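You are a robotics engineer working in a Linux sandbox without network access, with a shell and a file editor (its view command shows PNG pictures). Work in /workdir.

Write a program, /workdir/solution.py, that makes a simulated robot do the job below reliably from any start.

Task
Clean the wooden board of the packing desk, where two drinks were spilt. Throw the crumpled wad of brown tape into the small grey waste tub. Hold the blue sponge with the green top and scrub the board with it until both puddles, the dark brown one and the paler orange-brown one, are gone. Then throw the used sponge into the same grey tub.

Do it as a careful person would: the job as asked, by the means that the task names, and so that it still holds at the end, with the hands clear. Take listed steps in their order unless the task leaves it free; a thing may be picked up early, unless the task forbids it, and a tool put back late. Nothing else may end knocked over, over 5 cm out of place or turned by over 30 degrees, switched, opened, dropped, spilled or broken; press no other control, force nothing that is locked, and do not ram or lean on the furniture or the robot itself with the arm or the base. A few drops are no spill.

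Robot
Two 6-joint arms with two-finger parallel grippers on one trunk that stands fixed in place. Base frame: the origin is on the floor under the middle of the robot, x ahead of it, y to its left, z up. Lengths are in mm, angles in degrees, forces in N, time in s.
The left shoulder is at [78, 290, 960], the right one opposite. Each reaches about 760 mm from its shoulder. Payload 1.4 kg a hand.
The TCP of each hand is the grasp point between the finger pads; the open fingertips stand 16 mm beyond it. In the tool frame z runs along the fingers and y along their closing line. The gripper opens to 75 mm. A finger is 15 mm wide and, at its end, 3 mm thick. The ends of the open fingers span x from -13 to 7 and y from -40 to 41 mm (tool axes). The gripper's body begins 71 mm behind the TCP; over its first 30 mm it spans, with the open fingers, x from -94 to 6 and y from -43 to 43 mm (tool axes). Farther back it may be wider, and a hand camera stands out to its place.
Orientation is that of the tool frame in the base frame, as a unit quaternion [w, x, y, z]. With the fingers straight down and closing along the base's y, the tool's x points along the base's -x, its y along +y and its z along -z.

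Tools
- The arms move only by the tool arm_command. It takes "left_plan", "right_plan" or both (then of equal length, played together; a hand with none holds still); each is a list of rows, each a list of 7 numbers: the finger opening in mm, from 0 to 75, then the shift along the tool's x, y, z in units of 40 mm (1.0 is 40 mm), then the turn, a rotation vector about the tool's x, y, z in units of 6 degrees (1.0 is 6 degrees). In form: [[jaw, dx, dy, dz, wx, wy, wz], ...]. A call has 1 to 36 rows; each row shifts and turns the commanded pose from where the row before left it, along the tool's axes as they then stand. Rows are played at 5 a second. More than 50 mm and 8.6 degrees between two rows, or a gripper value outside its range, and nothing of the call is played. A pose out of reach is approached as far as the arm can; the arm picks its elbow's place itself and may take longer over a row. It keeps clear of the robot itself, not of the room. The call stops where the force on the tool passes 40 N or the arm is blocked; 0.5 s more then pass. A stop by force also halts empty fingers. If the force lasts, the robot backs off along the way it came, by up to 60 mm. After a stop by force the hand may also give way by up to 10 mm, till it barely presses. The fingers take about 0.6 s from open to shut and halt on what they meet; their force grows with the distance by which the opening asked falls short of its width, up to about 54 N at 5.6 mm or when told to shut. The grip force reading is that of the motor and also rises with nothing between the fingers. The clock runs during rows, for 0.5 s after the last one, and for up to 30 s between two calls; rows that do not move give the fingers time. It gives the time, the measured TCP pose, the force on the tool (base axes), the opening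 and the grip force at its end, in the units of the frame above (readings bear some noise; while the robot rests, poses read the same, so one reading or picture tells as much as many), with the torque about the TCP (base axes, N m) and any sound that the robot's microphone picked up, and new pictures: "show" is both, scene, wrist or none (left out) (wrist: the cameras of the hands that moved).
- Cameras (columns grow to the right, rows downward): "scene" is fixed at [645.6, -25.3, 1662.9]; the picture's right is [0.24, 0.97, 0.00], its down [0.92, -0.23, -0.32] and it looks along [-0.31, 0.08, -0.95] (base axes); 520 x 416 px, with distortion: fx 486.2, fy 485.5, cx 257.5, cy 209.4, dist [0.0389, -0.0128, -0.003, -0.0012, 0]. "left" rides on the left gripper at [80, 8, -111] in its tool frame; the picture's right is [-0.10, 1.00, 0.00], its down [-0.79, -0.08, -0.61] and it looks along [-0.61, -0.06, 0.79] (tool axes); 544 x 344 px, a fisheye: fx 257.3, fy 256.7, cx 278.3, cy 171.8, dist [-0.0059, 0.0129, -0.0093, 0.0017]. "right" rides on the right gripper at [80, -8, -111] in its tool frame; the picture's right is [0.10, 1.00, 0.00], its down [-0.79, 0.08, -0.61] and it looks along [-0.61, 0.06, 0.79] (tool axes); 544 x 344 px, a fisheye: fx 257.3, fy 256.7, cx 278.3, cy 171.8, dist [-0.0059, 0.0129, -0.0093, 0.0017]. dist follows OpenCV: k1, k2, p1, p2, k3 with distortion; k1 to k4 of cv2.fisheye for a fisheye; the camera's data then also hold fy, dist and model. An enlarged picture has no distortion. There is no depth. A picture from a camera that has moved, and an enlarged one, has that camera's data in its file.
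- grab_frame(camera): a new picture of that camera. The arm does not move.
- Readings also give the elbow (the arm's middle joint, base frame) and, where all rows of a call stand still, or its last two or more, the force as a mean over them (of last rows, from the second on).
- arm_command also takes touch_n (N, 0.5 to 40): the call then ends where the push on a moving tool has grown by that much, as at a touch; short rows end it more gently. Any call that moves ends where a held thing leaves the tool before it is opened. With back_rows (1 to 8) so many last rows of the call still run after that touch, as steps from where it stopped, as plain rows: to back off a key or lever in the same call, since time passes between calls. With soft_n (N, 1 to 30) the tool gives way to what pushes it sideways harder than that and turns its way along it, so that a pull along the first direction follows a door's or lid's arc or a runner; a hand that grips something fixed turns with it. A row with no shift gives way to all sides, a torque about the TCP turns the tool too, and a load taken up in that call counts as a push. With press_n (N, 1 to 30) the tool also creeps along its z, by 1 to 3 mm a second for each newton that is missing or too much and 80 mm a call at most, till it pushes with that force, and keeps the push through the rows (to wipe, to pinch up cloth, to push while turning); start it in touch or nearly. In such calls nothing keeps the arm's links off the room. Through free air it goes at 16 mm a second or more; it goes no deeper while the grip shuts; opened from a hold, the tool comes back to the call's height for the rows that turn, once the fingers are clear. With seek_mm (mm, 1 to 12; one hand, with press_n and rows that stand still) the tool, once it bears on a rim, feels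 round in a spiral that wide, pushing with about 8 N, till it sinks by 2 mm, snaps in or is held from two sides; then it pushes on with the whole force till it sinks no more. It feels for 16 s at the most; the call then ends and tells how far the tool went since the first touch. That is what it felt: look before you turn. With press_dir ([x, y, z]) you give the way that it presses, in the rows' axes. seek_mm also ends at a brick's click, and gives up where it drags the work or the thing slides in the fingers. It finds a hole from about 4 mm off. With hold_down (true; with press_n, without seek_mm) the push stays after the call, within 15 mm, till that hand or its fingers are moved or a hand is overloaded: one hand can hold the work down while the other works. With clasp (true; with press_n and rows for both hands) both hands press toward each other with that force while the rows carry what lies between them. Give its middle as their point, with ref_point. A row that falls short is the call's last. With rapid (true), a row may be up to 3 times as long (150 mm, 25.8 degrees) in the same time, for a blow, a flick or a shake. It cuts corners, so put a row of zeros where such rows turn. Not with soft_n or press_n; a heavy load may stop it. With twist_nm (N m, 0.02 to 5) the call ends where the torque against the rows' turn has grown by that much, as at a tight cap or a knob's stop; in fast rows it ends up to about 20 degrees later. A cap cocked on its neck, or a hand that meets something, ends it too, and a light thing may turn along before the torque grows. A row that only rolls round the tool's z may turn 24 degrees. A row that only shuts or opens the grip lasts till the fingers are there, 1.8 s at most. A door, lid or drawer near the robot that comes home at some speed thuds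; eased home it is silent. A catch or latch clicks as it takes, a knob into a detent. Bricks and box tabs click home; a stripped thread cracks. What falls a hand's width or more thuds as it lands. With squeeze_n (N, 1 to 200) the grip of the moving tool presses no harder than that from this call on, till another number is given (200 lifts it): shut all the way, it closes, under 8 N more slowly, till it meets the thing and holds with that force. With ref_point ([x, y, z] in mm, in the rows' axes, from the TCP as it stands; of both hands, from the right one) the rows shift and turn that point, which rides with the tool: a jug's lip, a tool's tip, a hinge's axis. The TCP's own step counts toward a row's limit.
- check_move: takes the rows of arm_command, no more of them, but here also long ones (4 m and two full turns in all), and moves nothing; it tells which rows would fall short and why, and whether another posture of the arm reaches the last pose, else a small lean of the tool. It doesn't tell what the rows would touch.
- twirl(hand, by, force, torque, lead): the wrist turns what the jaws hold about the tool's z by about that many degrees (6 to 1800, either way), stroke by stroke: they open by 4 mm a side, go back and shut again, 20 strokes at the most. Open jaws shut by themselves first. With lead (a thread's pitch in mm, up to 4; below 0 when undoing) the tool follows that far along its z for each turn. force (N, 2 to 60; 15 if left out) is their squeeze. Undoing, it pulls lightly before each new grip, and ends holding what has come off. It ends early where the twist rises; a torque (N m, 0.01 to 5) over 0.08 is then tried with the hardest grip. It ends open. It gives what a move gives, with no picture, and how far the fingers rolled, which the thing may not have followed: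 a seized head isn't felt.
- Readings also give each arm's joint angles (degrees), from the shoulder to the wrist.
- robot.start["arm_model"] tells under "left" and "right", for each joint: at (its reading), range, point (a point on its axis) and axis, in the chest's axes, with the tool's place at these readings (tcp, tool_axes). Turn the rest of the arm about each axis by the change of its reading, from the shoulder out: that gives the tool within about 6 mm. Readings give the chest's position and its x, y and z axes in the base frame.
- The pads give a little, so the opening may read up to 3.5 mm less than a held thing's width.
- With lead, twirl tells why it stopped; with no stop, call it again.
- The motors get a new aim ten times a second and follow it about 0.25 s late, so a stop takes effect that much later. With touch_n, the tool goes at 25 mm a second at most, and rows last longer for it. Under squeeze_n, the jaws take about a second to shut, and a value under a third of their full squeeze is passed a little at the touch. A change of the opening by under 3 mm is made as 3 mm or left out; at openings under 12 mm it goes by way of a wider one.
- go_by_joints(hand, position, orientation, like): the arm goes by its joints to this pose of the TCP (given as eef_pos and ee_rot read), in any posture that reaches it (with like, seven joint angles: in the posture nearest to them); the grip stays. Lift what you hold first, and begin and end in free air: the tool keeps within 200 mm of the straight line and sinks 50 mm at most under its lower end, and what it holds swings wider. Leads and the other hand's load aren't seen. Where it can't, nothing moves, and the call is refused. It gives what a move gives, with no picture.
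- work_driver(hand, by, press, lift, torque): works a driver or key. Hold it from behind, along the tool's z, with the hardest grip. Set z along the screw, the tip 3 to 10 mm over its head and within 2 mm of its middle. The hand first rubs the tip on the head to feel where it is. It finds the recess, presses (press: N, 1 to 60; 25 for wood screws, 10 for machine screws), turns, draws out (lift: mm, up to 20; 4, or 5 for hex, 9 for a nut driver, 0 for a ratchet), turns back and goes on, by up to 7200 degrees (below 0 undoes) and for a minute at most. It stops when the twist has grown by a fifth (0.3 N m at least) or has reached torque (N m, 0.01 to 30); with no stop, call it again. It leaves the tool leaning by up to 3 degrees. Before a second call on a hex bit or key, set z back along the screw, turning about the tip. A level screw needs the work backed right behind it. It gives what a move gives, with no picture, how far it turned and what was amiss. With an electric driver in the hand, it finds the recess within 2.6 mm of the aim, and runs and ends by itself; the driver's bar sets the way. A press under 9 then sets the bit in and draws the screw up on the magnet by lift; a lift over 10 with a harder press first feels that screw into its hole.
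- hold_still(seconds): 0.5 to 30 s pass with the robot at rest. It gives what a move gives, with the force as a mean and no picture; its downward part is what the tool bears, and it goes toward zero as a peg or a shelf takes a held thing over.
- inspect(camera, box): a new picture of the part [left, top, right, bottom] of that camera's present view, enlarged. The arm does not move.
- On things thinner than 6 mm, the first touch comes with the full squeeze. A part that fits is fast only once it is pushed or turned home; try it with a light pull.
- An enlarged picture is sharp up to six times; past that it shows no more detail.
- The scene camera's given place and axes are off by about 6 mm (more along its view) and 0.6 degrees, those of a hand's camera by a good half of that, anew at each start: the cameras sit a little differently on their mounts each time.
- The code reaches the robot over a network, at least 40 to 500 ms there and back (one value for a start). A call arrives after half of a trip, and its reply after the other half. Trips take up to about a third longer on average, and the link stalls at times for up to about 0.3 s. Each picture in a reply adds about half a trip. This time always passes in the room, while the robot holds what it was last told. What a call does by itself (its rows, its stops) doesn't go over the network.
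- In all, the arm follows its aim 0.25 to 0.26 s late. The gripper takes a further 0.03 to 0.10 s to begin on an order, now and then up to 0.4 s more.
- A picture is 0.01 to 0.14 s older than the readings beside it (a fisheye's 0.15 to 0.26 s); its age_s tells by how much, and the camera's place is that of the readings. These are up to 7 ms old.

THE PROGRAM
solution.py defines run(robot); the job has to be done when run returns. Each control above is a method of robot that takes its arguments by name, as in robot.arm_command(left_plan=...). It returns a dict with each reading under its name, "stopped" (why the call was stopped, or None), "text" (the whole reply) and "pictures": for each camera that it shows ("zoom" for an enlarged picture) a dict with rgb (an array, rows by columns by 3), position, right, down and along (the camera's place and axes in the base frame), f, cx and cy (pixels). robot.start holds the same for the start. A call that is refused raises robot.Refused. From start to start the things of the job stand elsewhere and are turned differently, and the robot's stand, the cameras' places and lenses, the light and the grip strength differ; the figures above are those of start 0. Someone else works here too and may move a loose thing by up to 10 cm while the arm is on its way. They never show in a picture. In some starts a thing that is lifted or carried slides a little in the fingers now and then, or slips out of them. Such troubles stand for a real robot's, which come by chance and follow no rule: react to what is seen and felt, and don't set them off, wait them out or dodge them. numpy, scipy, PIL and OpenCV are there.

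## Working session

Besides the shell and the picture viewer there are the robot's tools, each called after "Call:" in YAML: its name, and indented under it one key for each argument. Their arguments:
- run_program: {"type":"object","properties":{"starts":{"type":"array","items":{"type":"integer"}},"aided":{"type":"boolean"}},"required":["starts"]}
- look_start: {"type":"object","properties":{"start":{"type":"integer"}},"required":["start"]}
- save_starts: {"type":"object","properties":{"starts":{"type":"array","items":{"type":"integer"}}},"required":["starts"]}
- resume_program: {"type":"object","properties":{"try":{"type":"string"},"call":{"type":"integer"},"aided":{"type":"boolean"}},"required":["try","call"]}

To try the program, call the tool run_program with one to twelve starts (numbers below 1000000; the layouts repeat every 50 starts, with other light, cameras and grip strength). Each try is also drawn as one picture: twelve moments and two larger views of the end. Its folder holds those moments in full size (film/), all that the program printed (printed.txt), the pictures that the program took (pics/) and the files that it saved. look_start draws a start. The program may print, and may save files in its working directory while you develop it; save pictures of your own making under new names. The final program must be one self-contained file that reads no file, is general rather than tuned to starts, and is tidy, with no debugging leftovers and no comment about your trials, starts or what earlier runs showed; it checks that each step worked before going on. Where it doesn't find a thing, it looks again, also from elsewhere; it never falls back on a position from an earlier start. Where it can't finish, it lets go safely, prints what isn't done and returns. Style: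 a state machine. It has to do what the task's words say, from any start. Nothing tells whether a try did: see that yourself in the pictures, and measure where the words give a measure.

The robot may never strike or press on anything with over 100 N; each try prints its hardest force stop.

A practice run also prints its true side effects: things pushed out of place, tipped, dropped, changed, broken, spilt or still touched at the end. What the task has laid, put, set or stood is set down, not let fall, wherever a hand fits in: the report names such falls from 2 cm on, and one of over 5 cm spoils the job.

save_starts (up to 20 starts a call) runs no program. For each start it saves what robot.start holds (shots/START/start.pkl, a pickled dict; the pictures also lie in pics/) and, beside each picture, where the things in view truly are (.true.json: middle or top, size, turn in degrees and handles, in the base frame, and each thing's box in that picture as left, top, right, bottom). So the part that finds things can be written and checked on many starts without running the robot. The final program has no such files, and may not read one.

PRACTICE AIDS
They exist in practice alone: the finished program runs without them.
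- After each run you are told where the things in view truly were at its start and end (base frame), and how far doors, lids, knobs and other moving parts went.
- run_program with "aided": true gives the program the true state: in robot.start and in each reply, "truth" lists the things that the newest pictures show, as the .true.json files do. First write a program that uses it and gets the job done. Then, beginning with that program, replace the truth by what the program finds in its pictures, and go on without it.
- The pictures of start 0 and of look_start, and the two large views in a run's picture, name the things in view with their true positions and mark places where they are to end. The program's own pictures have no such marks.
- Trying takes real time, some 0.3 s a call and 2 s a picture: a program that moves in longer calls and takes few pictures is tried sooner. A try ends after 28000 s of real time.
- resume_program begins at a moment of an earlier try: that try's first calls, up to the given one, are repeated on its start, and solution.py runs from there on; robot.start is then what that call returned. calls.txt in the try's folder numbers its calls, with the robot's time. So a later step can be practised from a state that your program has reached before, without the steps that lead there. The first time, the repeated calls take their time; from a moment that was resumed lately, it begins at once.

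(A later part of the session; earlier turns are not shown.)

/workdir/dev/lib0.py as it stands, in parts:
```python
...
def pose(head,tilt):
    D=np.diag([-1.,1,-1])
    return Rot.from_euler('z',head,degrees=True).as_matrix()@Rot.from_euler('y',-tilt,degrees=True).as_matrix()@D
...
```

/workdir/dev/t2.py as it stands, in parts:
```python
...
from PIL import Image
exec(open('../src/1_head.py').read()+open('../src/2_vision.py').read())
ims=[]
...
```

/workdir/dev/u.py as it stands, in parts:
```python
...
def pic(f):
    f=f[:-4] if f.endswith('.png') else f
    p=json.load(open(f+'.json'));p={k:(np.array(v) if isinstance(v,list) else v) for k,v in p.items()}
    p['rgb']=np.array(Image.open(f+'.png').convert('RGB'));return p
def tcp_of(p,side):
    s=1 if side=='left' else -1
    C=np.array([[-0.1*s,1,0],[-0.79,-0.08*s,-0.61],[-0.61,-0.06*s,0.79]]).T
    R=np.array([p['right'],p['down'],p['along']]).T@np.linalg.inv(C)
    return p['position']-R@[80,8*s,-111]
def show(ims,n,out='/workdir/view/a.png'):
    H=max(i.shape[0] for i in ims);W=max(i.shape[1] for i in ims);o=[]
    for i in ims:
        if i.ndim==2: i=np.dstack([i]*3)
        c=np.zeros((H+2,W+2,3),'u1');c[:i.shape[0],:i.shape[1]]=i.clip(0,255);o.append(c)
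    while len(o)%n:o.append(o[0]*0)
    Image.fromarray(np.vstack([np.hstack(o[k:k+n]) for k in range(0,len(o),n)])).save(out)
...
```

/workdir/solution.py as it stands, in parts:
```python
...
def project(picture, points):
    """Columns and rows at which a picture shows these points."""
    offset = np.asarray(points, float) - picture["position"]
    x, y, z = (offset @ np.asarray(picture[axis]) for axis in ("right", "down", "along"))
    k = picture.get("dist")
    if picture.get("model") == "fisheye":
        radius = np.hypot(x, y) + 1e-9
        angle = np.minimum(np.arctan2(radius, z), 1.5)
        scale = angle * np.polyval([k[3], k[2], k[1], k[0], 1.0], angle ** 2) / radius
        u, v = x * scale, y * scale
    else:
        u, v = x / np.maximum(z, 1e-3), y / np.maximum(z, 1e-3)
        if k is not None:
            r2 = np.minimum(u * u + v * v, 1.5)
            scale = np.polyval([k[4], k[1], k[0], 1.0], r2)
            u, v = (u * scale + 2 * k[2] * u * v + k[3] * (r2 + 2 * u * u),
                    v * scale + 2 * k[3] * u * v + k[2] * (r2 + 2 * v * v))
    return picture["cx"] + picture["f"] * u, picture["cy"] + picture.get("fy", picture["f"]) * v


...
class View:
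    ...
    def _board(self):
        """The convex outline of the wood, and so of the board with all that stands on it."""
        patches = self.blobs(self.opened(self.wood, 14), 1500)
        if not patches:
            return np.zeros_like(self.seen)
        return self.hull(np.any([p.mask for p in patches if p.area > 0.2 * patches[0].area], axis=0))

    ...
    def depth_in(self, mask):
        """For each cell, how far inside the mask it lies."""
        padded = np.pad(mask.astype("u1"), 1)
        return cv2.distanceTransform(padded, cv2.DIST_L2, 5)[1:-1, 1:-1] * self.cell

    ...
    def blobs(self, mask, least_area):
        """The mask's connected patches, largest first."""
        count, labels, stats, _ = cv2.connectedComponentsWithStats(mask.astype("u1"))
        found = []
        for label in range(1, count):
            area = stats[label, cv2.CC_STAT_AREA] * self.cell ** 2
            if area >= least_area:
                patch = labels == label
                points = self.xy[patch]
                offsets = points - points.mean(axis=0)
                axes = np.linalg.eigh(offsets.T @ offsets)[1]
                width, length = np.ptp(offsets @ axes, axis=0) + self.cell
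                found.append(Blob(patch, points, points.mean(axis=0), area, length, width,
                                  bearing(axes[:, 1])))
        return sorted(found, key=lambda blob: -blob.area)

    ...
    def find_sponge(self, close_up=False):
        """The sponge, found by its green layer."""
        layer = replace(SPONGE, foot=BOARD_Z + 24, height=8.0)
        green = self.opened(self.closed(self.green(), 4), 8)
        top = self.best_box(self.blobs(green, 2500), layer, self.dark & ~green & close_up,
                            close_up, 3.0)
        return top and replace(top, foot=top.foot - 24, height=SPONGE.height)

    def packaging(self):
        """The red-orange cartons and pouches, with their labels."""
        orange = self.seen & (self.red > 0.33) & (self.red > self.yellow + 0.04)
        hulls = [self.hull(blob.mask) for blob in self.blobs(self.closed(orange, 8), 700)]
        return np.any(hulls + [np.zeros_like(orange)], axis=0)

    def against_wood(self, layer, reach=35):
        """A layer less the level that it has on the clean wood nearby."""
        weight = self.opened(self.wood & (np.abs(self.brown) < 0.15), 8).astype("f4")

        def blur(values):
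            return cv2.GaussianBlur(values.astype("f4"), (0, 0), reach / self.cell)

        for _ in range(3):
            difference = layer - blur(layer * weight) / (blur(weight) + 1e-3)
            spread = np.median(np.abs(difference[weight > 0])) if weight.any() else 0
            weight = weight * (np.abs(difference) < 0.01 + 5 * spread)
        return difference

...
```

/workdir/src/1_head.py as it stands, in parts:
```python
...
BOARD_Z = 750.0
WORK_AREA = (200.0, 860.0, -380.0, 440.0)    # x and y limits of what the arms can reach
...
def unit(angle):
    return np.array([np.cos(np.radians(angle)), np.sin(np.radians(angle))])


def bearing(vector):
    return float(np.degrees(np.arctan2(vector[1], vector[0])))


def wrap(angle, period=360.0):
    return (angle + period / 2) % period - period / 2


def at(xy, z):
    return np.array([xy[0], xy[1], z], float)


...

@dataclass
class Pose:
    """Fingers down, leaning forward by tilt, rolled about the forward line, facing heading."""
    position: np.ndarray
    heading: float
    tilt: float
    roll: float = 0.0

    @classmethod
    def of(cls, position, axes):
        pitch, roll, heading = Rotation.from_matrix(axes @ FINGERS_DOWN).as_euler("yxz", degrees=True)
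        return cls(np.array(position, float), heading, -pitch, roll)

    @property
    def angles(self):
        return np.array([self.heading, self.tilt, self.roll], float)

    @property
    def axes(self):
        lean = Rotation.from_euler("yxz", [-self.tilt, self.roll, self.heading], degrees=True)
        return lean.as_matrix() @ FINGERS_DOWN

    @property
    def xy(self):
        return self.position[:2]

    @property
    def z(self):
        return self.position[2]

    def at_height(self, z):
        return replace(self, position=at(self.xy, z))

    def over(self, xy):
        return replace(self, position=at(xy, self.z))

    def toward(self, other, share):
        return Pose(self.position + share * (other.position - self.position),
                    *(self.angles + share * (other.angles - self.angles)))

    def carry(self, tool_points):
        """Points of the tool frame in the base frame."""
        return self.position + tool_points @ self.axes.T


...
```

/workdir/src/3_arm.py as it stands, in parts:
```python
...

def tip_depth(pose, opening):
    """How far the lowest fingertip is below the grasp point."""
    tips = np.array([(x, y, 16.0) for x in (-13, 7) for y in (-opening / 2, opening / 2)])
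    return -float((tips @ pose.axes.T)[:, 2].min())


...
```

```bash
cd /workdir; cp -r src dev/src_v1; python3 - <<'EOF'
import re
s=open('src/1_head.py').read()
a=s.index('@dataclass\nclass Box:')
s=s[:a]+'''@dataclass
class Box:
    """A thing that stands on the board, as an upright box with rounded corners."""
    xy: np.ndarray
    yaw: float              # of the long side
    length: float
    width: float
    height: float
    corner: float
    profile: tuple = ((0, 0), (1, 0))     # (share of the height, inset of the outline there)
    foot: float = BOARD_Z

    @property
    def middle(self):
        return at(self.xy, self.foot + self.height / 2)

    @property
    def top(self):
        return self.foot + self.height

    @property
    def axes(self):
        return np.array([unit(self.yaw), unit(self.yaw + 90)])

    def shifted(self, offset):
        return replace(self, xy=self.xy + offset)

    def surface(self):
        """Points whose hull is the thing."""
        angles = np.radians([quarter + a for quarter in (0, 90, 180, 270) for a in (1, 30, 60, 89)])
        outward = np.column_stack([np.cos(angles), np.sin(angles)])
        inner = np.sign(outward) * (np.array([self.length, self.width]) / 2 - self.corner)
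        return np.vstack([
            np.column_stack([self.xy + (inner + (self.corner - inset) * outward) @ self.axes,
                             np.full(len(angles), self.foot + share * self.height)])
            for share, inset in self.profile])

    def outline_distance(self, points):
        """Signed distance to the outline as seen from above; negative inside."""
        local = np.abs((np.asarray(points)[..., :2] - self.xy) @ self.axes.T)
        beyond = local - (np.array([self.length, self.width]) / 2 - self.corner)
        return (np.linalg.norm(np.maximum(beyond, 0), axis=-1)
                + np.minimum(beyond.max(axis=-1), 0) - self.corner)

    def distance(self, points):
        side = self.outline_distance(points)
        above = np.asarray(points)[..., 2] - self.top
        return (np.hypot(np.maximum(side, 0), np.maximum(above, 0))
                + np.minimum(np.maximum(side, above), 0))


TUB = Box(np.zeros(2), 0.0, 130.0, 100.0, 60.0, 14.0)
SPONGE = Box(np.zeros(2), 0.0, 90.0, 60.0, 32.0, 8.0)
GREEN_LAYER = replace(SPONGE, height=8.0, foot=SPONGE.top - 8.0)
WAD = Box(np.zeros(2), 0.0, 50.0, 26.0, 20.0, 12.0, ((0, 8), (0.3, 0), (0.7, 0), (1, 8)))
'''
open('src/1_head.py','w').write(s)
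EOF
cat > src/2_vision.py <<'EOF'


# ----------------------------------------------------------------------------- vision

def fisheye_radius(picture, angle):
    return angle * np.polyval([*picture["dist"][3::-1], 1.0], angle ** 2)


def project(picture, points):
    """Columns and rows at which a picture shows these points."""
    offset = np.asarray(points, float) - picture["position"]
    x, y, z = (offset @ np.asarray(picture[axis]) for axis in ("right", "down", "along"))
    if picture.get("model") == "fisheye":
        radius = np.hypot(x, y) + 1e-9
        scale = fisheye_radius(picture, np.minimum(np.arctan2(radius, z), 1.5)) / radius
        u, v = x * scale, y * scale
    else:
        u, v = x / np.maximum(z, 1e-3), y / np.maximum(z, 1e-3)
        if picture.get("dist") is not None:
            k1, k2, p1, p2, k3 = picture["dist"]
            r2 = np.minimum(u * u + v * v, 1.5)
            scale = np.polyval([k3, k2, k1, 1.0], r2)
            u, v = (u * scale + 2 * p1 * u * v + p2 * (r2 + 2 * u * u),
                    v * scale + 2 * p2 * u * v + p1 * (r2 + 2 * v * v))
    return picture["cx"] + picture["f"] * u, picture["cy"] + picture.get("fy", picture["f"]) * v


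def around(xy, reach):
    return xy[0] - reach, xy[0] + reach, xy[1] - reach, xy[1] + reach


def hull_distance(corners, points):
    """Signed distance of points in a plane to the hull of the corners; negative inside."""
    hull = corners[cv2.convexHull(corners.astype("f4"), returnPoints=False).ravel()]
    normals = (np.roll(hull, -1, axis=0) - hull)[:, ::-1] * [1, -1]
    normals /= np.linalg.norm(normals, axis=1, keepdims=True) + 1e-9
    return (points @ normals.T - (hull * normals).sum(axis=1)).max(axis=1)


@dataclass
class Fit:
    box: Box
    misfit: float       # mean distance between the outline that was seen and the box's
    lean: float


class Image:
    """A grid of sight lines from one camera, with colours told relative to the wood's."""
    HEIGHT_PLAY = 0.0       # how far the board's height and slope, as seen, may be off
    LEAN_PLAY = 0.0

    def __init__(self, camera, rays, rgb, seen, cell):
        self.camera, self.rays, self.rgb, self.seen, self.cell = camera, rays, rgb, seen, cell
        log = np.log(rgb + 4)
        colour = np.dstack([log[..., 0] - log[..., 1], log[..., 1] - log[..., 2], log[..., 1]])
        self.red, self.yellow, self.light = np.moveaxis(colour - self._wood_colour(colour), 2, 0)
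        self.glare = rgb[..., 0] > 250
        warmth = self.red + self.yellow
        self.brown = np.where(seen, warmth + 0.3 * np.minimum(self.light, 0), 0)
        self.wood = seen & (self.light > -0.9) & (np.abs(self.red) < 0.13) & (
            (np.abs(warmth) < 0.2) | self.glare & (warmth < 0))
        self.dark = self.light < -1.25
        self.green = seen & (self.red < -0.33) & (self.yellow > -0.1) & (self.light < -0.1)
        self.grey = (seen & (warmth + 0.15 * self.light < -0.22) & ~self.glare
                     & (self.red > -0.45) & (self.yellow > -0.55))

    def _wood_colour(self, colour):
        """The commonest colour among the light, warm pixels below the camera."""
        red, yellow, light = np.moveaxis(colour, 2, 0)
        likely = (self.seen & (self.rays[..., 2] < -0.1) & (self.rgb[..., 0] < 250) & (light > 4.1)
                  & (red > -0.06) & (red < 0.3) & (yellow > -0.03) & (yellow < 0.45)
                  & (red + yellow > 0.04))
        if likely.sum() < 50:
            return np.array([0.08, 0.12, 5.1])
        samples = colour[likely]
        return np.median(samples[samples[:, 2] > np.percentile(samples[:, 2], 80) - 0.35], axis=0)

    def _morph(self, mask, operation, size):
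        n = 2 * max(1, round(size / self.cell / 2)) + 1
        disc = cv2.getStructuringElement(cv2.MORPH_ELLIPSE, (n, n))
        return cv2.morphologyEx(mask.astype("u1"), operation, disc) > 0

    def opened(self, mask, size):
        return self._morph(mask, cv2.MORPH_OPEN, size)

    def closed(self, mask, size):
        return self._morph(mask, cv2.MORPH_CLOSE, size)

    def grown(self, mask, margin):
        return self._morph(mask, cv2.MORPH_DILATE, 2 * margin)

    @staticmethod
    def filled(mask):
        outlines = cv2.findContours(mask.astype("u1"), cv2.RETR_EXTERNAL, cv2.CHAIN_APPROX_NONE)[0]
        return cv2.drawContours(np.zeros(mask.shape, "u1"), outlines, -1, 1, cv2.FILLED) > 0

    def _polygon(self, cells):
        corners = cv2.convexHull(np.round(cells[:, ::-1]).astype("i4"))
        return cv2.fillConvexPoly(np.zeros(self.seen.shape, "u1"), corners, 1) > 0

    def hull(self, mask):
        return self._polygon(np.argwhere(mask))

    def silhouette(self, points):
        return self._polygon(self.cells_of(points))

    def patches(self, mask, least_area):
        """The mask's connected patches, largest first."""
        _, labels, stats, _ = cv2.connectedComponentsWithStats(mask.astype("u1"))
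        areas = stats[1:, cv2.CC_STAT_AREA] * self.cell ** 2
        return [labels == k + 1 for k in np.argsort(-areas) if areas[k] >= least_area]

    def meets(self, rays, z):
        """Where these sight lines pass the height z."""
        falls = np.minimum(rays[..., 2:], -0.02)
        return self.camera[:2] + rays[..., :2] * (z - self.camera[2]) / falls

    def outline(self, patch, hidden):
        """The sight lines along a patch's edge, but for where something may hide more of it."""
        known = cv2.erode((self.seen & ~hidden).astype("u1"), np.ones((7, 7), "u1"), borderValue=0)
        patch = self.filled(patch)
        inner = cv2.erode(patch.astype("u1"), cv2.getStructuringElement(cv2.MORPH_CROSS, (3, 3)))
        return self.rays[patch & (inner == 0) & (known > 0)]

    def fit(self, rays, guesses):
        """Move a box, from the best of these guesses, until the sight lines graze it."""
        if len(rays) < 20:
            return None
        rays = rays[::max(1, len(rays) // 150)]
        sight = rays.mean(axis=0) / np.linalg.norm(rays.mean(axis=0))
        plane = np.linalg.svd(sight[None])[2][1:].T
        distance = np.linalg.norm(guesses[0].middle - self.camera)

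        def flat(directions):
            return distance * (directions @ plane) / np.maximum(directions @ sight, 0.05)[:, None]

        def misses(p, guess, surface):
            turn = Rotation.from_euler("zxy", [p[2], *(self.LEAN_PLAY * p[4:])], degrees=True)
            middle = guess.middle + [p[0], p[1], self.HEIGHT_PLAY * p[3]]
            corners = flat(turn.apply(surface) + middle - self.camera)
            return np.append(hull_distance(corners, targets) + self.cell / 2, 1.5 * p[3:])

        targets = flat(rays)
        results = [(least_squares(misses, np.zeros(6), loss="cauchy", f_scale=2.5, max_nfev=40,
                                  x_scale=[5, 5, 5, 1, 1, 1],
                                  args=(guess, guess.surface() - guess.middle)), guess)
                   for guess in guesses]
        best, guess = min(results, key=lambda result: result[0].cost)
        box = replace(guess, xy=guess.xy + best.x[:2], yaw=guess.yaw + best.x[2],
                      foot=guess.foot + self.HEIGHT_PLAY * best.x[3])
        return Fit(box, float(np.mean(np.minimum(np.abs(best.fun[:-3]), 10))),
                   self.LEAN_PLAY * float(np.hypot(*best.x[4:])))

    def fit_patch(self, patch, shape, hidden):
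        """The shape fitted to a patch; None if too little of the patch's edge is in sight."""
        rays = self.outline(patch, hidden)
        if len(rays) * self.cell < 0.8 * (shape.length + shape.width):
            return None
        xy = self.meets(self.rays[patch].mean(axis=0), shape.middle[2])
        return self.fit(rays, [replace(shape, xy=xy, yaw=shape.yaw + turn) for turn in (0, 45, 90, 135)])


def best_box(fits, tolerance):
    fits = [fit for fit in fits if fit and fit.misfit < tolerance]
    return min(fits, key=lambda fit: fit.misfit).box if fits else None


def whole_sponge(layer):
    return layer and replace(SPONGE, xy=layer.xy, yaw=layer.yaw, foot=layer.top - SPONGE.height)


@dataclass
class Patch:
    """A brown patch on the board."""
    points: np.ndarray
    area: float
    strength: float

    @property
    def xy(self):
        return self.points.mean(axis=0)

    @property
    def axes(self):
        """Its narrow and its long direction, as columns."""
        return np.linalg.eigh(np.cov(self.points.T))[1]

    @property
    def width(self):
        return np.ptp(self.points @ self.axes[:, 0])


class Map(Image):
    """A picture from well above, laid flat on the board."""

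    def __init__(self, picture, area=WORK_AREA, cell=1.5):
        self.origin = np.array([area[0], area[2]], float)
        x, y = np.meshgrid(np.arange(area[0], area[1], cell), np.arange(area[2], area[3], cell),
                           indexing="ij")
        self.xy = np.dstack([x, y])
        places = np.dstack([x, y, np.full_like(x, BOARD_Z)])
        u, v = project(picture, places)
        rows, columns = picture["rgb"].shape[:2]
        seen = (u > 1) & (u < columns - 2) & (v > 1) & (v < rows - 2)
        if picture.get("model") == "fisheye":
            seen &= np.hypot(u - picture["cx"], v - picture["cy"]) < picture["f"]
        rgb = cv2.remap(cv2.GaussianBlur(picture["rgb"].astype("f4"), (0, 0), 0.6),
                        u.astype("f4"), v.astype("f4"), cv2.INTER_LINEAR)
        camera = np.asarray(picture["position"], float)
        rays = (places - camera) / np.linalg.norm(places - camera, axis=2, keepdims=True)
        super().__init__(camera, rays, rgb, seen, cell)
        self.board = self._board()

    def _board(self):
        """The convex outline of the wood, and so of the board with all that stands on it."""
        patches = self.patches(self.opened(self.wood, 14), 1500)
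        if not patches:
            return np.zeros_like(self.seen)
        return self.hull(np.any([p for p in patches if p.sum() > 0.2 * patches[0].sum()], axis=0))

    def cells_of(self, points):
        return (self.meets(points - self.camera, BOARD_Z) - self.origin) / self.cell

    def sample(self, layer, places):
        cells = np.round((np.asarray(places)[..., :2] - self.origin) / self.cell).astype(int)
        cells = np.clip(cells, 0, np.array(layer.shape[:2]) - 1)
        return layer[cells[..., 0], cells[..., 1]]

    def depth_in(self, mask):
        """For each cell, how far inside the mask it lies."""
        padded = np.pad(mask.astype("u1"), 1)
        return cv2.distanceTransform(padded, cv2.DIST_L2, 5)[1:-1, 1:-1] * self.cell

    def find_tub(self):
        grey = self.board & self.grey
        lit = self.opened(grey & (self.light > -0.9), 20)
        grey &= (self.light > -1.5) | self.grown(lit, 25)
        patches = [patch for patch in self.patches(self.opened(self.closed(grey, 4), 20), 10000)
                   if lit[patch].mean() > 0.1]
        return best_box([self.fit_patch(patch, TUB, ~self.board) for patch in patches[:4]], 3.5)

    def find_sponge(self):
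        """The sponge, found by its green layer."""
        patches = self.patches(self.opened(self.closed(self.green, 4), 8), 2500)
        return whole_sponge(best_box([self.fit_patch(p, GREEN_LAYER, ~self.seen) for p in patches[:4]], 3.0))

    def packaging(self):
        """The red-orange cartons and pouches, with their labels."""
        orange = self.seen & (self.red > 0.33) & (self.red > self.yellow + 0.04)
        hulls = [self.hull(patch) for patch in self.patches(self.closed(orange, 8), 700)]
        return np.any(hulls + [np.zeros_like(orange)], axis=0)

    def against_wood(self, layer, reach=35):
        """A layer less the level that it has on the clean wood nearby."""
        weight = self.opened(self.wood & (np.abs(self.brown) < 0.15), 8).astype("f4")

        def blur(values):
            return cv2.GaussianBlur(values.astype("f4"), (0, 0), reach / self.cell)

        for _ in range(3):
            difference = layer - blur(layer * weight) / (blur(weight) + 1e-3)
            spread = np.median(np.abs(difference[weight > 0])) if weight.any() else 0
            weight = weight * (np.abs(difference) < 0.01 + 5 * spread)
        return difference

    def brown_patches(self):
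        """Brown patches with wood around them: the puddles and the wad."""
        brown, light = self.against_wood(self.brown), self.against_wood(self.light)
        usable = (self.seen & self.grown(self.board, 6) & (light > -1.7)
                  & ~self.grown(self.packaging(), 8))
        tinted = usable & (brown > 0.075) & (self.red > -0.02)
        glint = usable & (light > 0.17) & self.grown(tinted, 20)
        mask = self.closed(tinted, 4) | self.closed(glint | tinted & self.grown(glint, 12), 12)
        found = []
        for patch in self.patches(self.opened(self.filled(mask), 6), 150):
            ring = self.grown(patch, 14) & ~self.grown(patch, 5) & self.seen
            coloured = patch & tinted
            if (self.wood[ring].mean() > 0.35 and coloured.sum() > 0.08 * patch.sum()
                    and np.median((self.red - self.yellow)[coloured]) < 0.08):
                found.append(Patch(self.xy[patch], patch.sum() * self.cell ** 2,
                                   float(np.percentile(brown[coloured], 90))))
        return found

    def wad_among(self, patches):
        for patch in patches:
            if patch.strength > 0.33 and 350 < patch.area < 1700 and patch.width < 42:
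                xy = self.meets(at(patch.xy, BOARD_Z) - self.camera, WAD.middle[2])
                return replace(WAD, xy=xy, yaw=bearing(patch.axes[:, 1]))
        return None


class CloseUp(Image):
    """A hand camera's picture of what is near the fingers."""
    HEIGHT_PLAY = 10.0
    LEAN_PLAY = 4.0

    def __init__(self, picture):
        self.picture = picture
        rows, columns = np.indices(picture["rgb"].shape[:2])
        x, y = (columns - picture["cx"]) / picture["f"], (rows - picture["cy"]) / picture["fy"]
        radius = np.hypot(x, y) + 1e-9
        table = np.linspace(0, 1.5, 300)
        angle = np.interp(radius, fisheye_radius(picture, table), table)
        rays = (np.dstack([x * np.sin(angle) / radius, y * np.sin(angle) / radius, np.cos(angle)])
                @ np.array([picture["right"], picture["down"], picture["along"]]))
        super().__init__(np.asarray(picture["position"], float), rays,
                         cv2.GaussianBlur(picture["rgb"].astype("f4"), (0, 0), 1.0), radius < 1.0, 0.6)

    def cells_of(self, points):
        return np.column_stack(project(self.picture, points)[::-1])

    def _find(self, mask, expected, hidden, reach, tolerance):
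        """The patch of this mask that fits the expected box within reach of its place."""
        zone = self.grown(self.silhouette(expected.surface()), reach / 2)
        patches = self.patches(self.opened(self.closed(mask, 3), 3), expected.length * expected.height / 10)
        fits = [self.fit_patch(patch, expected, hidden & ~mask) for patch in patches[:8] if zone[patch].any()]
        self.fits = fits
        return best_box([fit for fit in fits if fit and fit.lean < 15
                         and np.linalg.norm(fit.box.middle - expected.middle) < reach], tolerance)

    def find_wad(self, expected, reach):
        return self._find(self.seen & (self.red > 0.12), expected, self.dark, reach, 2.5)

    def find_sponge(self, expected, reach):
        layer = replace(GREEN_LAYER, xy=expected.xy, yaw=expected.yaw, foot=expected.top - GREEN_LAYER.height)
        return whole_sponge(self._find(self.green, layer, self.dark, reach, 2.0))

    def find_tub(self, expected, hidden, reach):
        """The tub, found by the edges that it shows against wood and coloured things."""
        backdrop = self.opened(self.wood | self.seen & (self.red < -0.7), 2)
        zone = self.grown(self.silhouette(expected.surface()), reach)
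        grey = self.opened(self.grey & zone & ~hidden, 6)
        rays = self.rays[grey & self.grown(backdrop, 2) & ~self.grown(hidden, 4)]
        fit = self.fit(rays, [expected.shifted(shift) for shift in ((0, 0), (15, 15), (15, -15), (-15, 15), (-15, -15))])
        self.fits = [fit]
        self.dbg = grey & self.grown(backdrop, 2) & ~self.grown(hidden, 4)
        return fit and fit.box
EOF
cat > dev/t7.py <<'EOF'
exec(open('u.py').read())
P='/workdir/runs/007_start4/pics/'
ims=[]
def draw(v,box):
    im=(255*(v.rgb/255)**.7).astype('u1').copy()
    if box:
        for r in v.cells_of(box.surface()): cv2.circle(im,(int(round(r[1])),int(round(r[0]))),1,(255,0,0),-1)
    return im
for f,kind,xy,yaw in(('010_right','wad',(581,-95),35),('017_right','wad',(576,-100),35),('023_right','wad',(574,-103),35),
   ('045_left','sponge',(534,198),-40),('051_left','sponge',(531,207),-40),('059_left','sponge',(531,207),-40),('078_right','sponge',(410,215),52),('084_right','sponge',(410,201),52),('036_right','tub',(650,25),-45),('028_right','tub',(650,25),-45),('010_right','tub',(650,25),-45),('177_right','tub',(650,25),-45)):
    t=time.time();v=CloseUp(pic(P+f));xy=np.array(xy,float)
    if kind=='wad': b=v.find_wad(replace(WAD,xy=xy,yaw=yaw),45)
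    if kind=='sponge': b=v.find_sponge(replace(SPONGE,xy=xy,yaw=yaw),45)
    if kind=='tub': b=v.find_tub(replace(TUB,xy=xy,yaw=yaw),~v.seen,25)
    print(f,tcp_of(v.picture,f.split('_')[1]),[(x.box.xy,round(x.box.yaw,1),round(x.box.foot,1),round(x.misfit,2),round(x.lean,1)) for x in v.fits if x],round(time.time()-t,2))
    im=draw(v,b)
    if kind=='tub': im[v.dbg]=(0,255,0)
    ims.append(im)
show(ims,3)
EOF
cd dev; python3 t7.py
```

```text
Traceback (most recent call last):
  File "/workdir/dev/t7.py", line 11, in <module>
    t=time.time();v=CloseUp(pic(P+f));xy=np.array(xy,float)
                            ~~~^^^^^
  File "<string>", line 8, in pic
AttributeError: type object 'Image' has no attribute 'open'. Did you mean: 'opened'?
```

View /workdir/view/a.png

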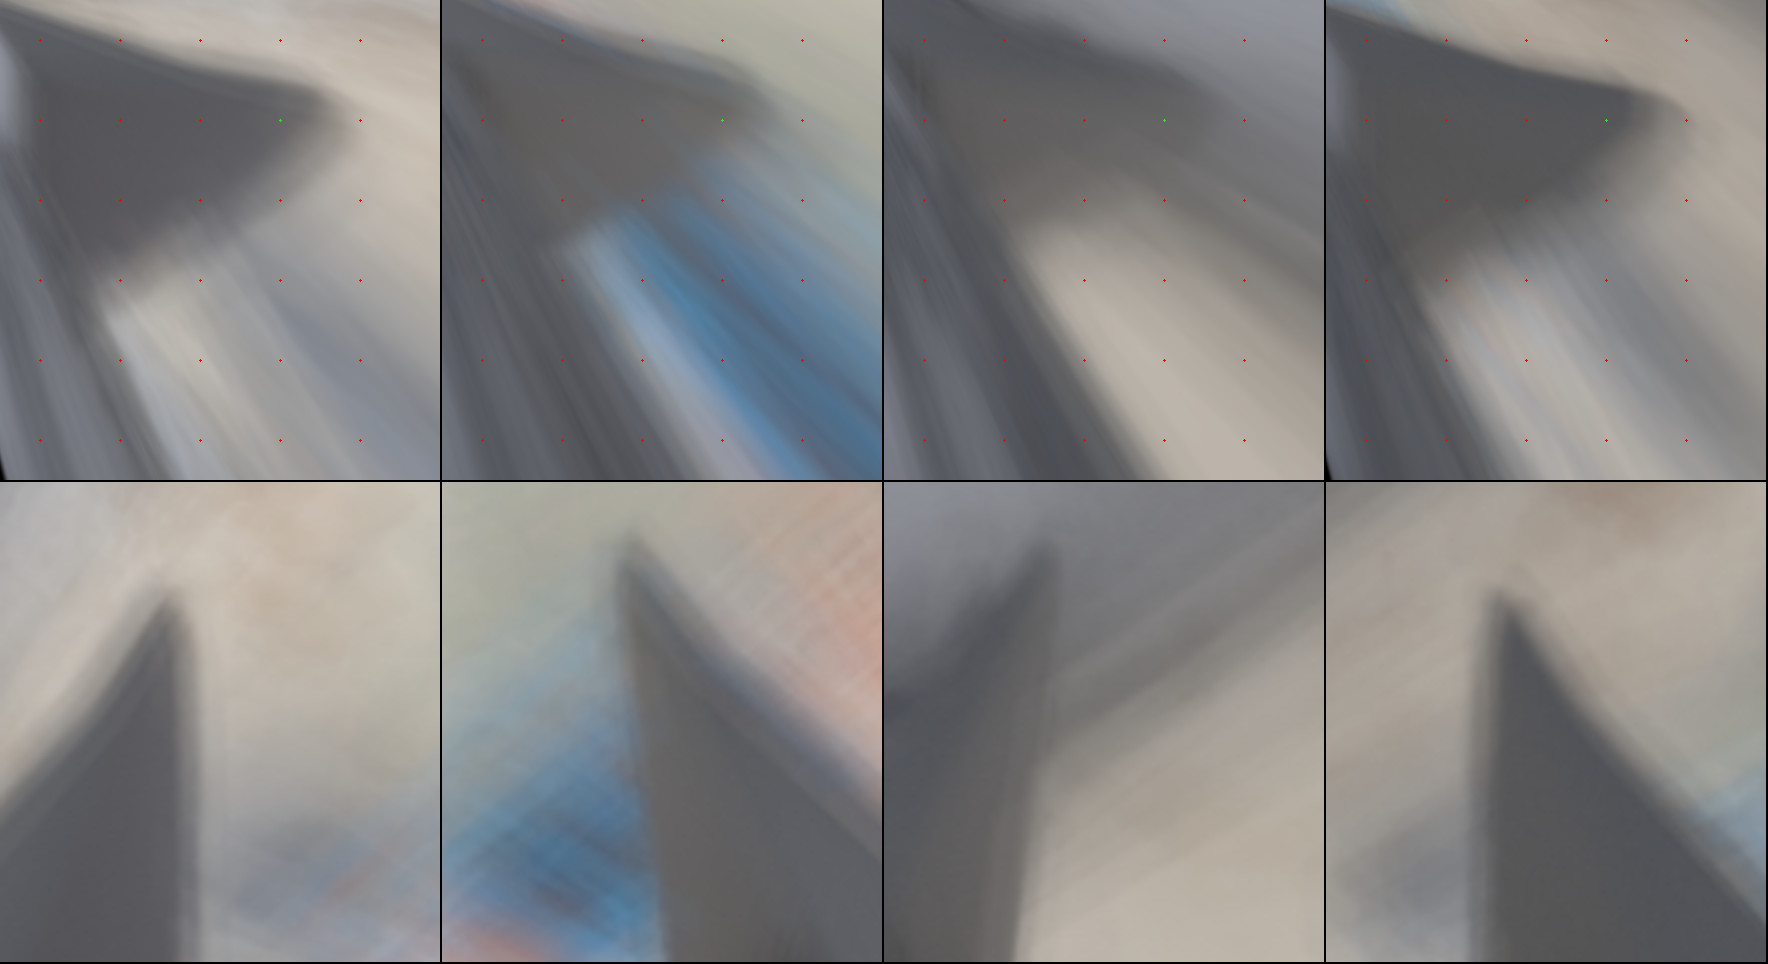

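```bash
cd /workdir; sed -i 's/class Image:/class View:/; s/(Image):/(View):/' src/2_vision.py; cd dev; python3 t7.py
```

```text
010_right [584.87 -95.12 847.24] [(array([600.09, -80.35]), np.float64(216.8), np.float64(702.9), 0.91, 21.3)] 0.16
017_right [ 574.26 -100.37  797.66] [(array([614.5 , -72.08]), np.float64(213.4), np.float64(700.1), 0.58, 31.5)] 0.15
023_right [ 572.92 -102.96  761.3 ] [] 0.05
045_left [529.96 198.52 841.05] [(array([532.74, 205.61]), np.float64(140.1), np.float64(776.1), 0.23, 3.0)] 0.11
051_left [527.78 208.92 808.79] [(array([532.24, 205.01]), np.float64(-40.1), np.float64(774.1), 0.23, 3.3)] 0.1
059_left [530.18 203.42 771.86] [] 0.04
078_right [415.25 213.32 842.55] [(array([413.58, 205.51]), np.float64(52.7), np.float64(765.1), 0.23, 4.0)] 0.1
084_right [406.82 197.37 804.09] [] 0.04
036_right [645.69  23.71 839.66] [(array([662.95,  32.76]), np.float64(-41.4), np.float64(753.1), 5.07, 9.1)] 0.15
028_right [ 570.38 -102.84  834.75] [(array([644.52,   2.68]), np.float64(-54.2), np.float64(766.5), 5.53, 13.6)] 0.15
010_right [584.87 -95.12 847.24] [(array([639.49,   0.47]), np.float64(-31.1), np.float64(776.4), 5.83, 18.6)] 0.15
177_right [581.66 -96.17 880.67] [(array([654.11,  24.82]), np.float64(-55.5), np.float64(757.0), 5.54, 38.9)] 0.16
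```

```bash
cd /workdir; python3 - <<'EOF'
s=open('src/2_vision.py').read()
a=s.index('        def misses(p, guess, surface):');b=s.index('    def fit_patch(')
s=s[:a]+'''        def misses(p, guess, surface):
            turn = Rotation.from_euler("zxy", [p[2], *(self.LEAN_PLAY * p[4:])], degrees=True)
            middle = guess.middle + [p[0], p[1], self.HEIGHT_PLAY * p[3]]
            return hull_distance(flat(turn.apply(surface) + middle - self.camera), targets) + self.cell / 2

        def errors(p, guess, surface):
            """Large misses count less, as they come from other things' edges."""
            return np.append(np.arcsinh(misses(p, guess, surface) / 1.5) * 6 / np.sqrt(len(rays)), p[3:])

        targets = flat(rays)
        shapes = [(guess, guess.surface() - guess.middle) for guess in guesses]
        results = [least_squares(errors, np.zeros(6), args=shape, max_nfev=40, x_scale=[5, 5, 5, 1, 1, 1])
                   for shape in shapes]
        best = int(np.argmin([result.cost for result in results]))
        p, guess = results[best].x, guesses[best]
        box = replace(guess, xy=guess.xy + p[:2], yaw=guess.yaw + p[2], foot=guess.foot + self.HEIGHT_PLAY * p[3])
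        return Fit(box, float(np.minimum(np.abs(misses(p, *shapes[best])), 10).mean()),
                   self.LEAN_PLAY * float(np.hypot(*p[4:])))

'''+s[b:]
s=s.replace('''    def __init__(self, picture):
        self.picture = picture''','''    def __init__(self, picture, in_the_way):
        self.picture = picture''')
s=s.replace('''radius < 1.0, 0.6)
''','''radius < 1.0, 0.6)
        self.hidden = self.grown(np.any([self.silhouette(part) for part in in_the_way], axis=0), 1.5)
''')
s=s.replace('def _find(self, mask, expected, hidden, reach, tolerance)','def _find(self, mask, expected, reach, tolerance)')
s=s.replace('self.fit_patch(patch, expected, hidden & ~mask)','self.fit_patch(patch, expected, self.hidden)')
s=s.replace('expected, self.dark, reach','expected, reach').replace('layer, self.dark, reach','layer, reach')
s=s.replace('def find_tub(self, expected, hidden, reach):','def find_tub(self, expected, reach):').replace('zone & ~hidden','zone & ~self.hidden').replace('self.grown(hidden, 4)','self.grown(self.hidden, 4)')
s=s.replace('self.opened(self.closed(mask, 3), 3)','self.opened(self.closed(mask & ~self.hidden, 3), 3)')
open('src/2_vision.py','w').write(s)
s=open('src/3_arm.py').read()
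s=s.replace('def tip_depth(','''def finger_points(opening, side):
    """Corners of one finger (tool frame)."""
    corners = np.array([(7, 0, 16), (7, 3, 16), (-10, 0, 11), (7, 0, -64), (7, 24, -64), (-64, 0, -64)], float)
    return (corners + [0, opening / 2, 0]) * [1, side, 1]


def tip_depth(''')
open('src/3_arm.py','w').write(s)
s=open('src/1_head.py').read()
s=s.replace('50.0, 26.0, 20.0, 12.0, ((0, 8), (0.3, 0), (0.7, 0), (1, 8))','48.0, 24.0, 20.0, 11.0, ((0, 8), (0.3, 0), (0.7, 0), (1, 8))')
open('src/1_head.py','w').write(s)
EOF
cat >> dev/u.py <<'EOF'
def pose_of(p,side):
    s=1 if side=='left' else -1
    C=np.array([[-0.1*s,1,0],[-0.79,-0.08*s,-0.61],[-0.61,-0.06*s,0.79]]).T
    R=np.array([p['right'],p['down'],p['along']]).T@np.linalg.inv(C)
    U,_,V=np.linalg.svd(R);R=U@V
    return Pose.of(p['position']-R@[80.3,8.3*s,-110.4],R)
def closeup(f,width):
    p=pic(f);ps=pose_of(p,'left' if 'left' in f else 'right')
    v=CloseUp(p,[ps.carry(finger_points(width,s)) for s in(-1,1)]);v.pose=ps;return v
def draw(v,*boxes):
    im=(255*(v.rgb.clip(0,255)/255)**.7).astype('u1').copy()
    if hasattr(v,'hidden'): outline(im,v.hidden,(0,255,255))
    for box in boxes:
      if box:
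        for r in v.cells_of(box.surface()): cv2.circle(im,(int(round(r[1])),int(round(r[0]))),1,(255,0,0),-1)
    return im
def fs(fits): return ' '.join(f'[{x.box.xy} y{wrap(x.box.yaw,180):.1f} f{x.box.foot:.1f} m{x.misfit:.2f} l{x.lean:.1f}]' for x in fits if x)
EOF
cat > dev/t7.py <<'EOF'
exec(open('u.py').read())
P='/workdir/runs/007_start4/pics/'
ims=[]
for f,kind,xy,yaw,w in(('010_right','wad',(581,-95),35,56),('017_right','wad',(576,-100),35,56),('023_right','wad',(574,-103),35,56),
   ('045_left','sponge',(534,198),-40,75),('051_left','sponge',(531,207),-40,75),('059_left','sponge',(531,207),-40,75),('078_right','sponge',(410,215),52,75),('084_right','sponge',(410,201),52,75),('036_right','tub',(650,25),-45,22),('028_right','tub',(650,25),-45,22),('010_right','tub',(650,25),-45,56),('177_right','tub',(650,25),-45,0)):
    t=time.time();v=closeup(P+f,w);xy=np.array(xy,float)
    if kind=='wad': b=v.find_wad(replace(WAD,xy=xy,yaw=yaw),45)
    if kind=='sponge': b=v.find_sponge(replace(SPONGE,xy=xy,yaw=yaw),45)
    if kind=='tub': b=v.find_tub(replace(TUB,xy=xy,yaw=yaw),25)
    print(f,v.pose.position,fs(v.fits),round(time.time()-t,2))
    im=draw(v,b)
    if kind=='tub': im[v.dbg]=(0,255,0)
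    ims.append(im[:260])
show(ims,3)
EOF
cd dev; python3 t7.py
```

```text
010_right [584.83 -94.83 848.21] [[588.21 -90.03] y37.9 f725.6 m1.11 l3.4] 0.13
017_right [ 574.22 -100.08  798.63] [[595.   -87.05] y36.6 f723.9 m1.04 l5.6] 0.11
023_right [ 572.88 -102.67  762.27] [[604.63 -80.88] y36.6 f719.7 m1.44 l3.9] 0.11
045_left [529.91 198.23 842.02] [[533.93 204.55] y-39.7 f775.8 m0.28 l3.9] 0.08
051_left [527.73 208.62 809.76] [[534.74 203.16] y-40.6 f773.1 m0.25 l3.0] 0.09
059_left [530.11 203.16 772.84] [[530.24 174.01] y12.6 f753.9 m1.15 l29.7] 0.13
078_right [414.95 213.35 843.52] [[413.16 204.94] y52.7 f765.2 m0.24 l3.5] 0.09
084_right [406.54 197.42 805.06] [[400.73 207.87] y-34.5 f762.8 m1.44 l4.9] 0.1
036_right [645.37  23.89 840.6 ] [[661.66  30.93] y-38.1 f754.9 m5.35 l7.7] 0.15
028_right [ 570.36 -102.53  835.71] [[633.49  -6.11] y-23.7 f779.8 m5.32 l5.0] 0.13
010_right [584.83 -94.83 848.21] [[642.06   7.68] y-32.2 f774.5 m5.89 l10.4] 0.15
177_right [581.61 -95.88 881.64] [[653.04  14.98] y-89.4 f774.2 m6.05 l3.6] 0.17
```

View /workdir/view/a.png

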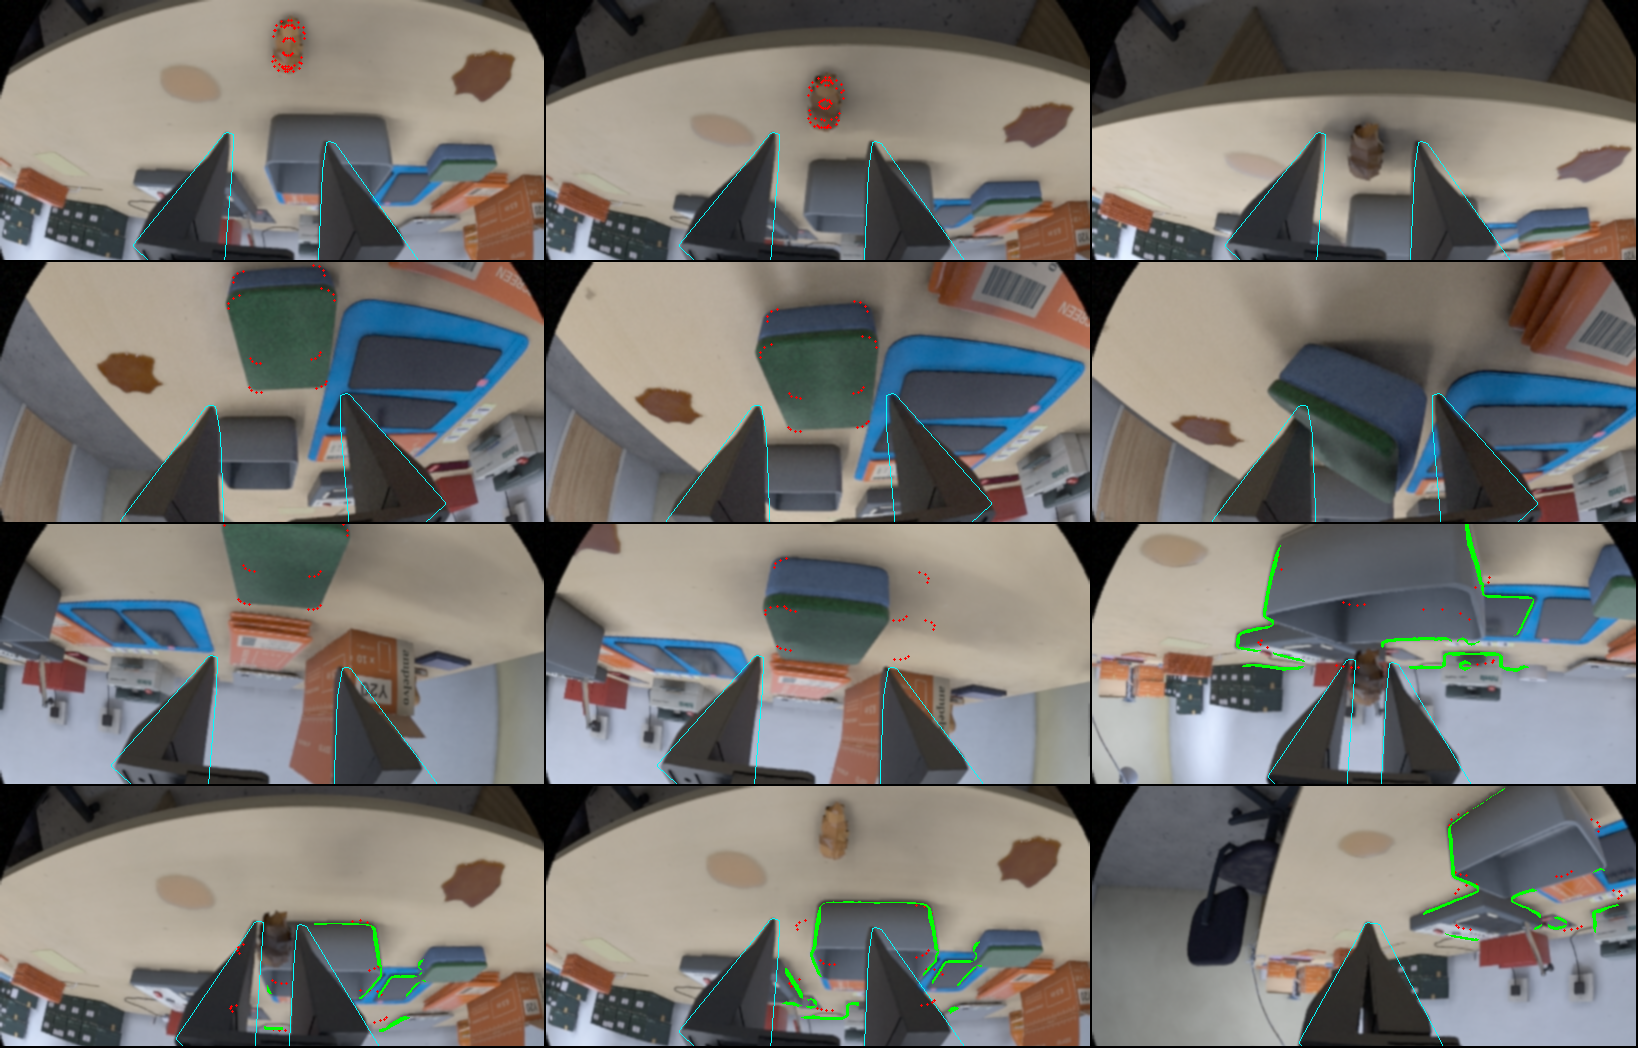

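```bash
cd /workdir/dev; cat > t8.py <<'EOF'
exec(open('u.py').read())
P='/workdir/runs/007_start4/pics/'
for f,pts in(('084_right',dict(far=(280,130),mid=(280,100),near=(280,85),side=(280,75),blue=(280,50),tub=(20,60),wall=(280,230),mat=(150,135))),('059_left',dict(sheen=(245,185),side=(250,160),blue=(270,130))),('051_left',dict(top=(270,120),blue=(270,55),tub=(260,195),phone=(420,130),mat=(400,95))),('036_right',dict(wall=(280,40),inside=(280,100),phone=(420,90),blue=(520,40),green=(525,75)))):
    v=closeup(P+f,75)
    for k,(c,r) in pts.items():
        s=np.s_[r-2:r+3,c-2:c+3];print(f,k,v.rgb[s].mean((0,1)).round(),np.array([v.red[s].mean(),v.yellow[s].mean(),v.light[s].mean()]))
EOF
python3 t8.py
```

```text
084_right far [52. 68. 65.] [-0.32 -0.1  -0.7 ]
084_right mid [34. 48. 45.] [-0.39 -0.07 -1.02]
084_right near [21. 39. 28.] [-0.62  0.17 -1.22]
084_right side [18. 31. 23.] [-0.58  0.17 -1.4 ]
084_right blue [35. 47. 66.] [-0.34 -0.46 -1.04]
084_right tub [161. 148. 127.] [0.   0.02 0.05]
084_right wall [150. 161. 186.] [-0.15 -0.27  0.13]
084_right mat [57. 62. 73.] [-0.15 -0.28 -0.78]
059_left sheen [44. 51. 49.] [-0.24 -0.12 -0.96]
059_left side [14. 29. 15.] [-0.72  0.4  -1.48]
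059_left blue [29. 37. 51.] [-0.32 -0.46 -1.26]
051_left top [32. 51. 41.] [-0.52  0.05 -1.01]
051_left blue [27. 35. 48.] [-0.31 -0.44 -1.36]
051_left tub [43. 43. 44.] [-0.09 -0.16 -1.17]
051_left phone [35. 38. 47.] [-0.17 -0.34 -1.29]
051_left mat [  9.  71. 128.] [-1.83 -0.72 -0.71]
036_right wall [57. 61. 68.] [-0.14 -0.22 -0.87]
036_right inside [48. 55. 66.] [-0.2  -0.29 -0.97]
036_right phone [54. 59. 72.] [-0.15 -0.31 -0.91]
036_right blue [39. 53. 78.] [-0.35 -0.49 -1.  ]
036_right green [76. 99. 94.] [-0.32 -0.07 -0.41]
```

```bash
cd /workdir; python3 - <<'EOF'
s=open('src/2_vision.py').read()
s=s.replace("self.green = seen & (self.red < -0.33) & (self.yellow > -0.1) & (self.light < -0.1)",
"""self.green = (seen & (self.yellow - self.red > 0.1) & (self.red < -0.2) & (self.yellow > -0.22)
                      & (self.light < -0.1))""")
a=s.index('        def errors(p, guess');b=s.index('        targets = flat(rays)')
s=s[:a]+'''        def errors(p, guess, surface):
            """Edges well outside the box hardly count: they may be those of other things."""
            miss = misses(p, guess, surface) / 1.5
            miss = np.where(miss > 0, miss / np.hypot(1, miss / 2), np.arcsinh(miss))
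            return np.append(6 * miss / np.sqrt(len(rays)), p / [25, 25, 12, 1, 1, 1])

'''+s[b:]
s=s.replace("def fit_patch(self, patch, shape, hidden):","def fit_patch(self, patch, shape, hidden, turns=(0, 45, 90, 135)):").replace("for turn in (0, 45, 90, 135)])","for turn in turns])")
a=s.index('    def _find(self')
s=s[:a]+'''    def _patches_at(self, mask, box, reach, least_area):
        zone = self.grown(self.silhouette(box.surface()), reach / 2)
        mask = self.opened(self.closed(mask & ~self.hidden, 3), 3)
        return [patch for patch in self.patches(mask, least_area) if zone[patch].any()]

    def find_wad(self, expected, reach):
        """The brown patch of the wad's size that lies nearest to where it is expected."""
        found = []
        for patch in self._patches_at(self.seen & (self.red > 0.12), expected, reach, 100):
            places = self.meets(self.rays[patch], expected.middle[2])
            wad = replace(expected, xy=self.meets(self.rays[patch].mean(axis=0), expected.middle[2]),
                          yaw=bearing(Patch(places, 0, 0).axes[:, 1]))
            size = patch.sum() / self.silhouette(wad.surface()).sum()
            self.size = size
            if 0.3 < size < 1.5 and np.linalg.norm(wad.xy - expected.xy) < reach:
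                found.append(wad)
        return min(found, key=lambda wad: np.linalg.norm(wad.xy - expected.xy), default=None)

    def find_sponge(self, expected, reach):
        layer = replace(GREEN_LAYER, xy=expected.xy, yaw=expected.yaw, foot=expected.top - GREEN_LAYER.height)
        fits = [self.fit_patch(patch, layer, self.hidden, (0, -20, 20))
                for patch in self._patches_at(self.green, layer, reach, 200)]
        self.fits = fits
        return whole_sponge(best_box([fit for fit in fits if fit and fit.lean < 12
                                      and np.linalg.norm(fit.box.middle - layer.middle) < reach], 1.5))

    def find_tub(self, expected, reach):
        """The tub, found by the edges that it shows against the wood."""
        wood = self.opened(self.wood, 2)
        zone = self.grown(self.silhouette(expected.surface()), reach)
        grey = self.opened(self.grey & zone & ~self.hidden, 6)
        edge = grey & self.grown(wood, 1.2) & ~self.grown(self.hidden, 4)
        edge &= np.linalg.norm(self.meets(self.rays, BOARD_Z) - expected.xy, axis=2) < 220
        fit = self.fit(self.rays[edge], [expected.shifted(15 * unit(angle)) for angle in (0, 90, 180, 270)])
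        self.fits = [fit]
        self.dbg = edge
        return fit and fit.box
'''
open('src/2_vision.py','w').write(s)
s=open('src/1_head.py').read()
s=s.replace('130.0, 100.0, 60.0, 14.0)','130.0, 100.0, 60.0, 14.0, ((0, 5), (1, 0)))').replace('48.0, 24.0, 20.0, 11.0','50.0, 26.0, 20.0, 12.0')
open('src/1_head.py','w').write(s)
EOF
cd dev; sed -i "s/fs(v.fits)/(b.xy,b.yaw,v.size) if kind=='wad' else fs(v.fits)/" t7.py; python3 t7.py
```

```text
010_right [584.83 -94.83 848.21] (array([ 574.16, -101.62]), -141.1417035117435, np.float64(0.6062271062271062)) 0.06
017_right [ 574.22 -100.08  798.63] (array([ 570.85, -105.93]), -141.91249737859567, np.float64(0.5184528034066714)) 0.05
023_right [ 572.88 -102.67  762.27] (array([ 564.89, -112.54]), -139.0084845769634, np.float64(0.35333519397153224)) 0.04
045_left [529.91 198.23 842.02] [[533.92 205.26] y-40.4 f776.5 m0.30 l2.7] 0.08
051_left [527.73 208.62 809.76] [[532.28 205.45] y-40.0 f776.3 m0.29 l3.6] 0.07
059_left [530.11 203.16 772.84] [[525.28 172.31] y-3.0 f768.4 m3.73 l3.7] 0.13
078_right [414.95 213.35 843.52] [[412.16 203.49] y52.7 f767.1 m0.18 l3.3] 0.06
084_right [406.54 197.42 805.06] [[416.77 205.47] y52.5 f764.9 m0.20 l5.3] 0.06
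036_right [645.37  23.89 840.6 ] [[668.99  32.  ] y-52.0 f734.5 m0.64 l3.5] 0.09
028_right [ 570.36 -102.53  835.71] [[654.66  33.08] y-38.0 f736.4 m0.76 l4.6] 0.09
010_right [584.83 -94.83 848.21] [[654.75  32.22] y-43.0 f735.9 m2.66 l3.7] 0.09
177_right [581.61 -95.88 881.64] [[657.09  22.21] y-49.4 f730.1 m2.63 l3.2] 0.11
```

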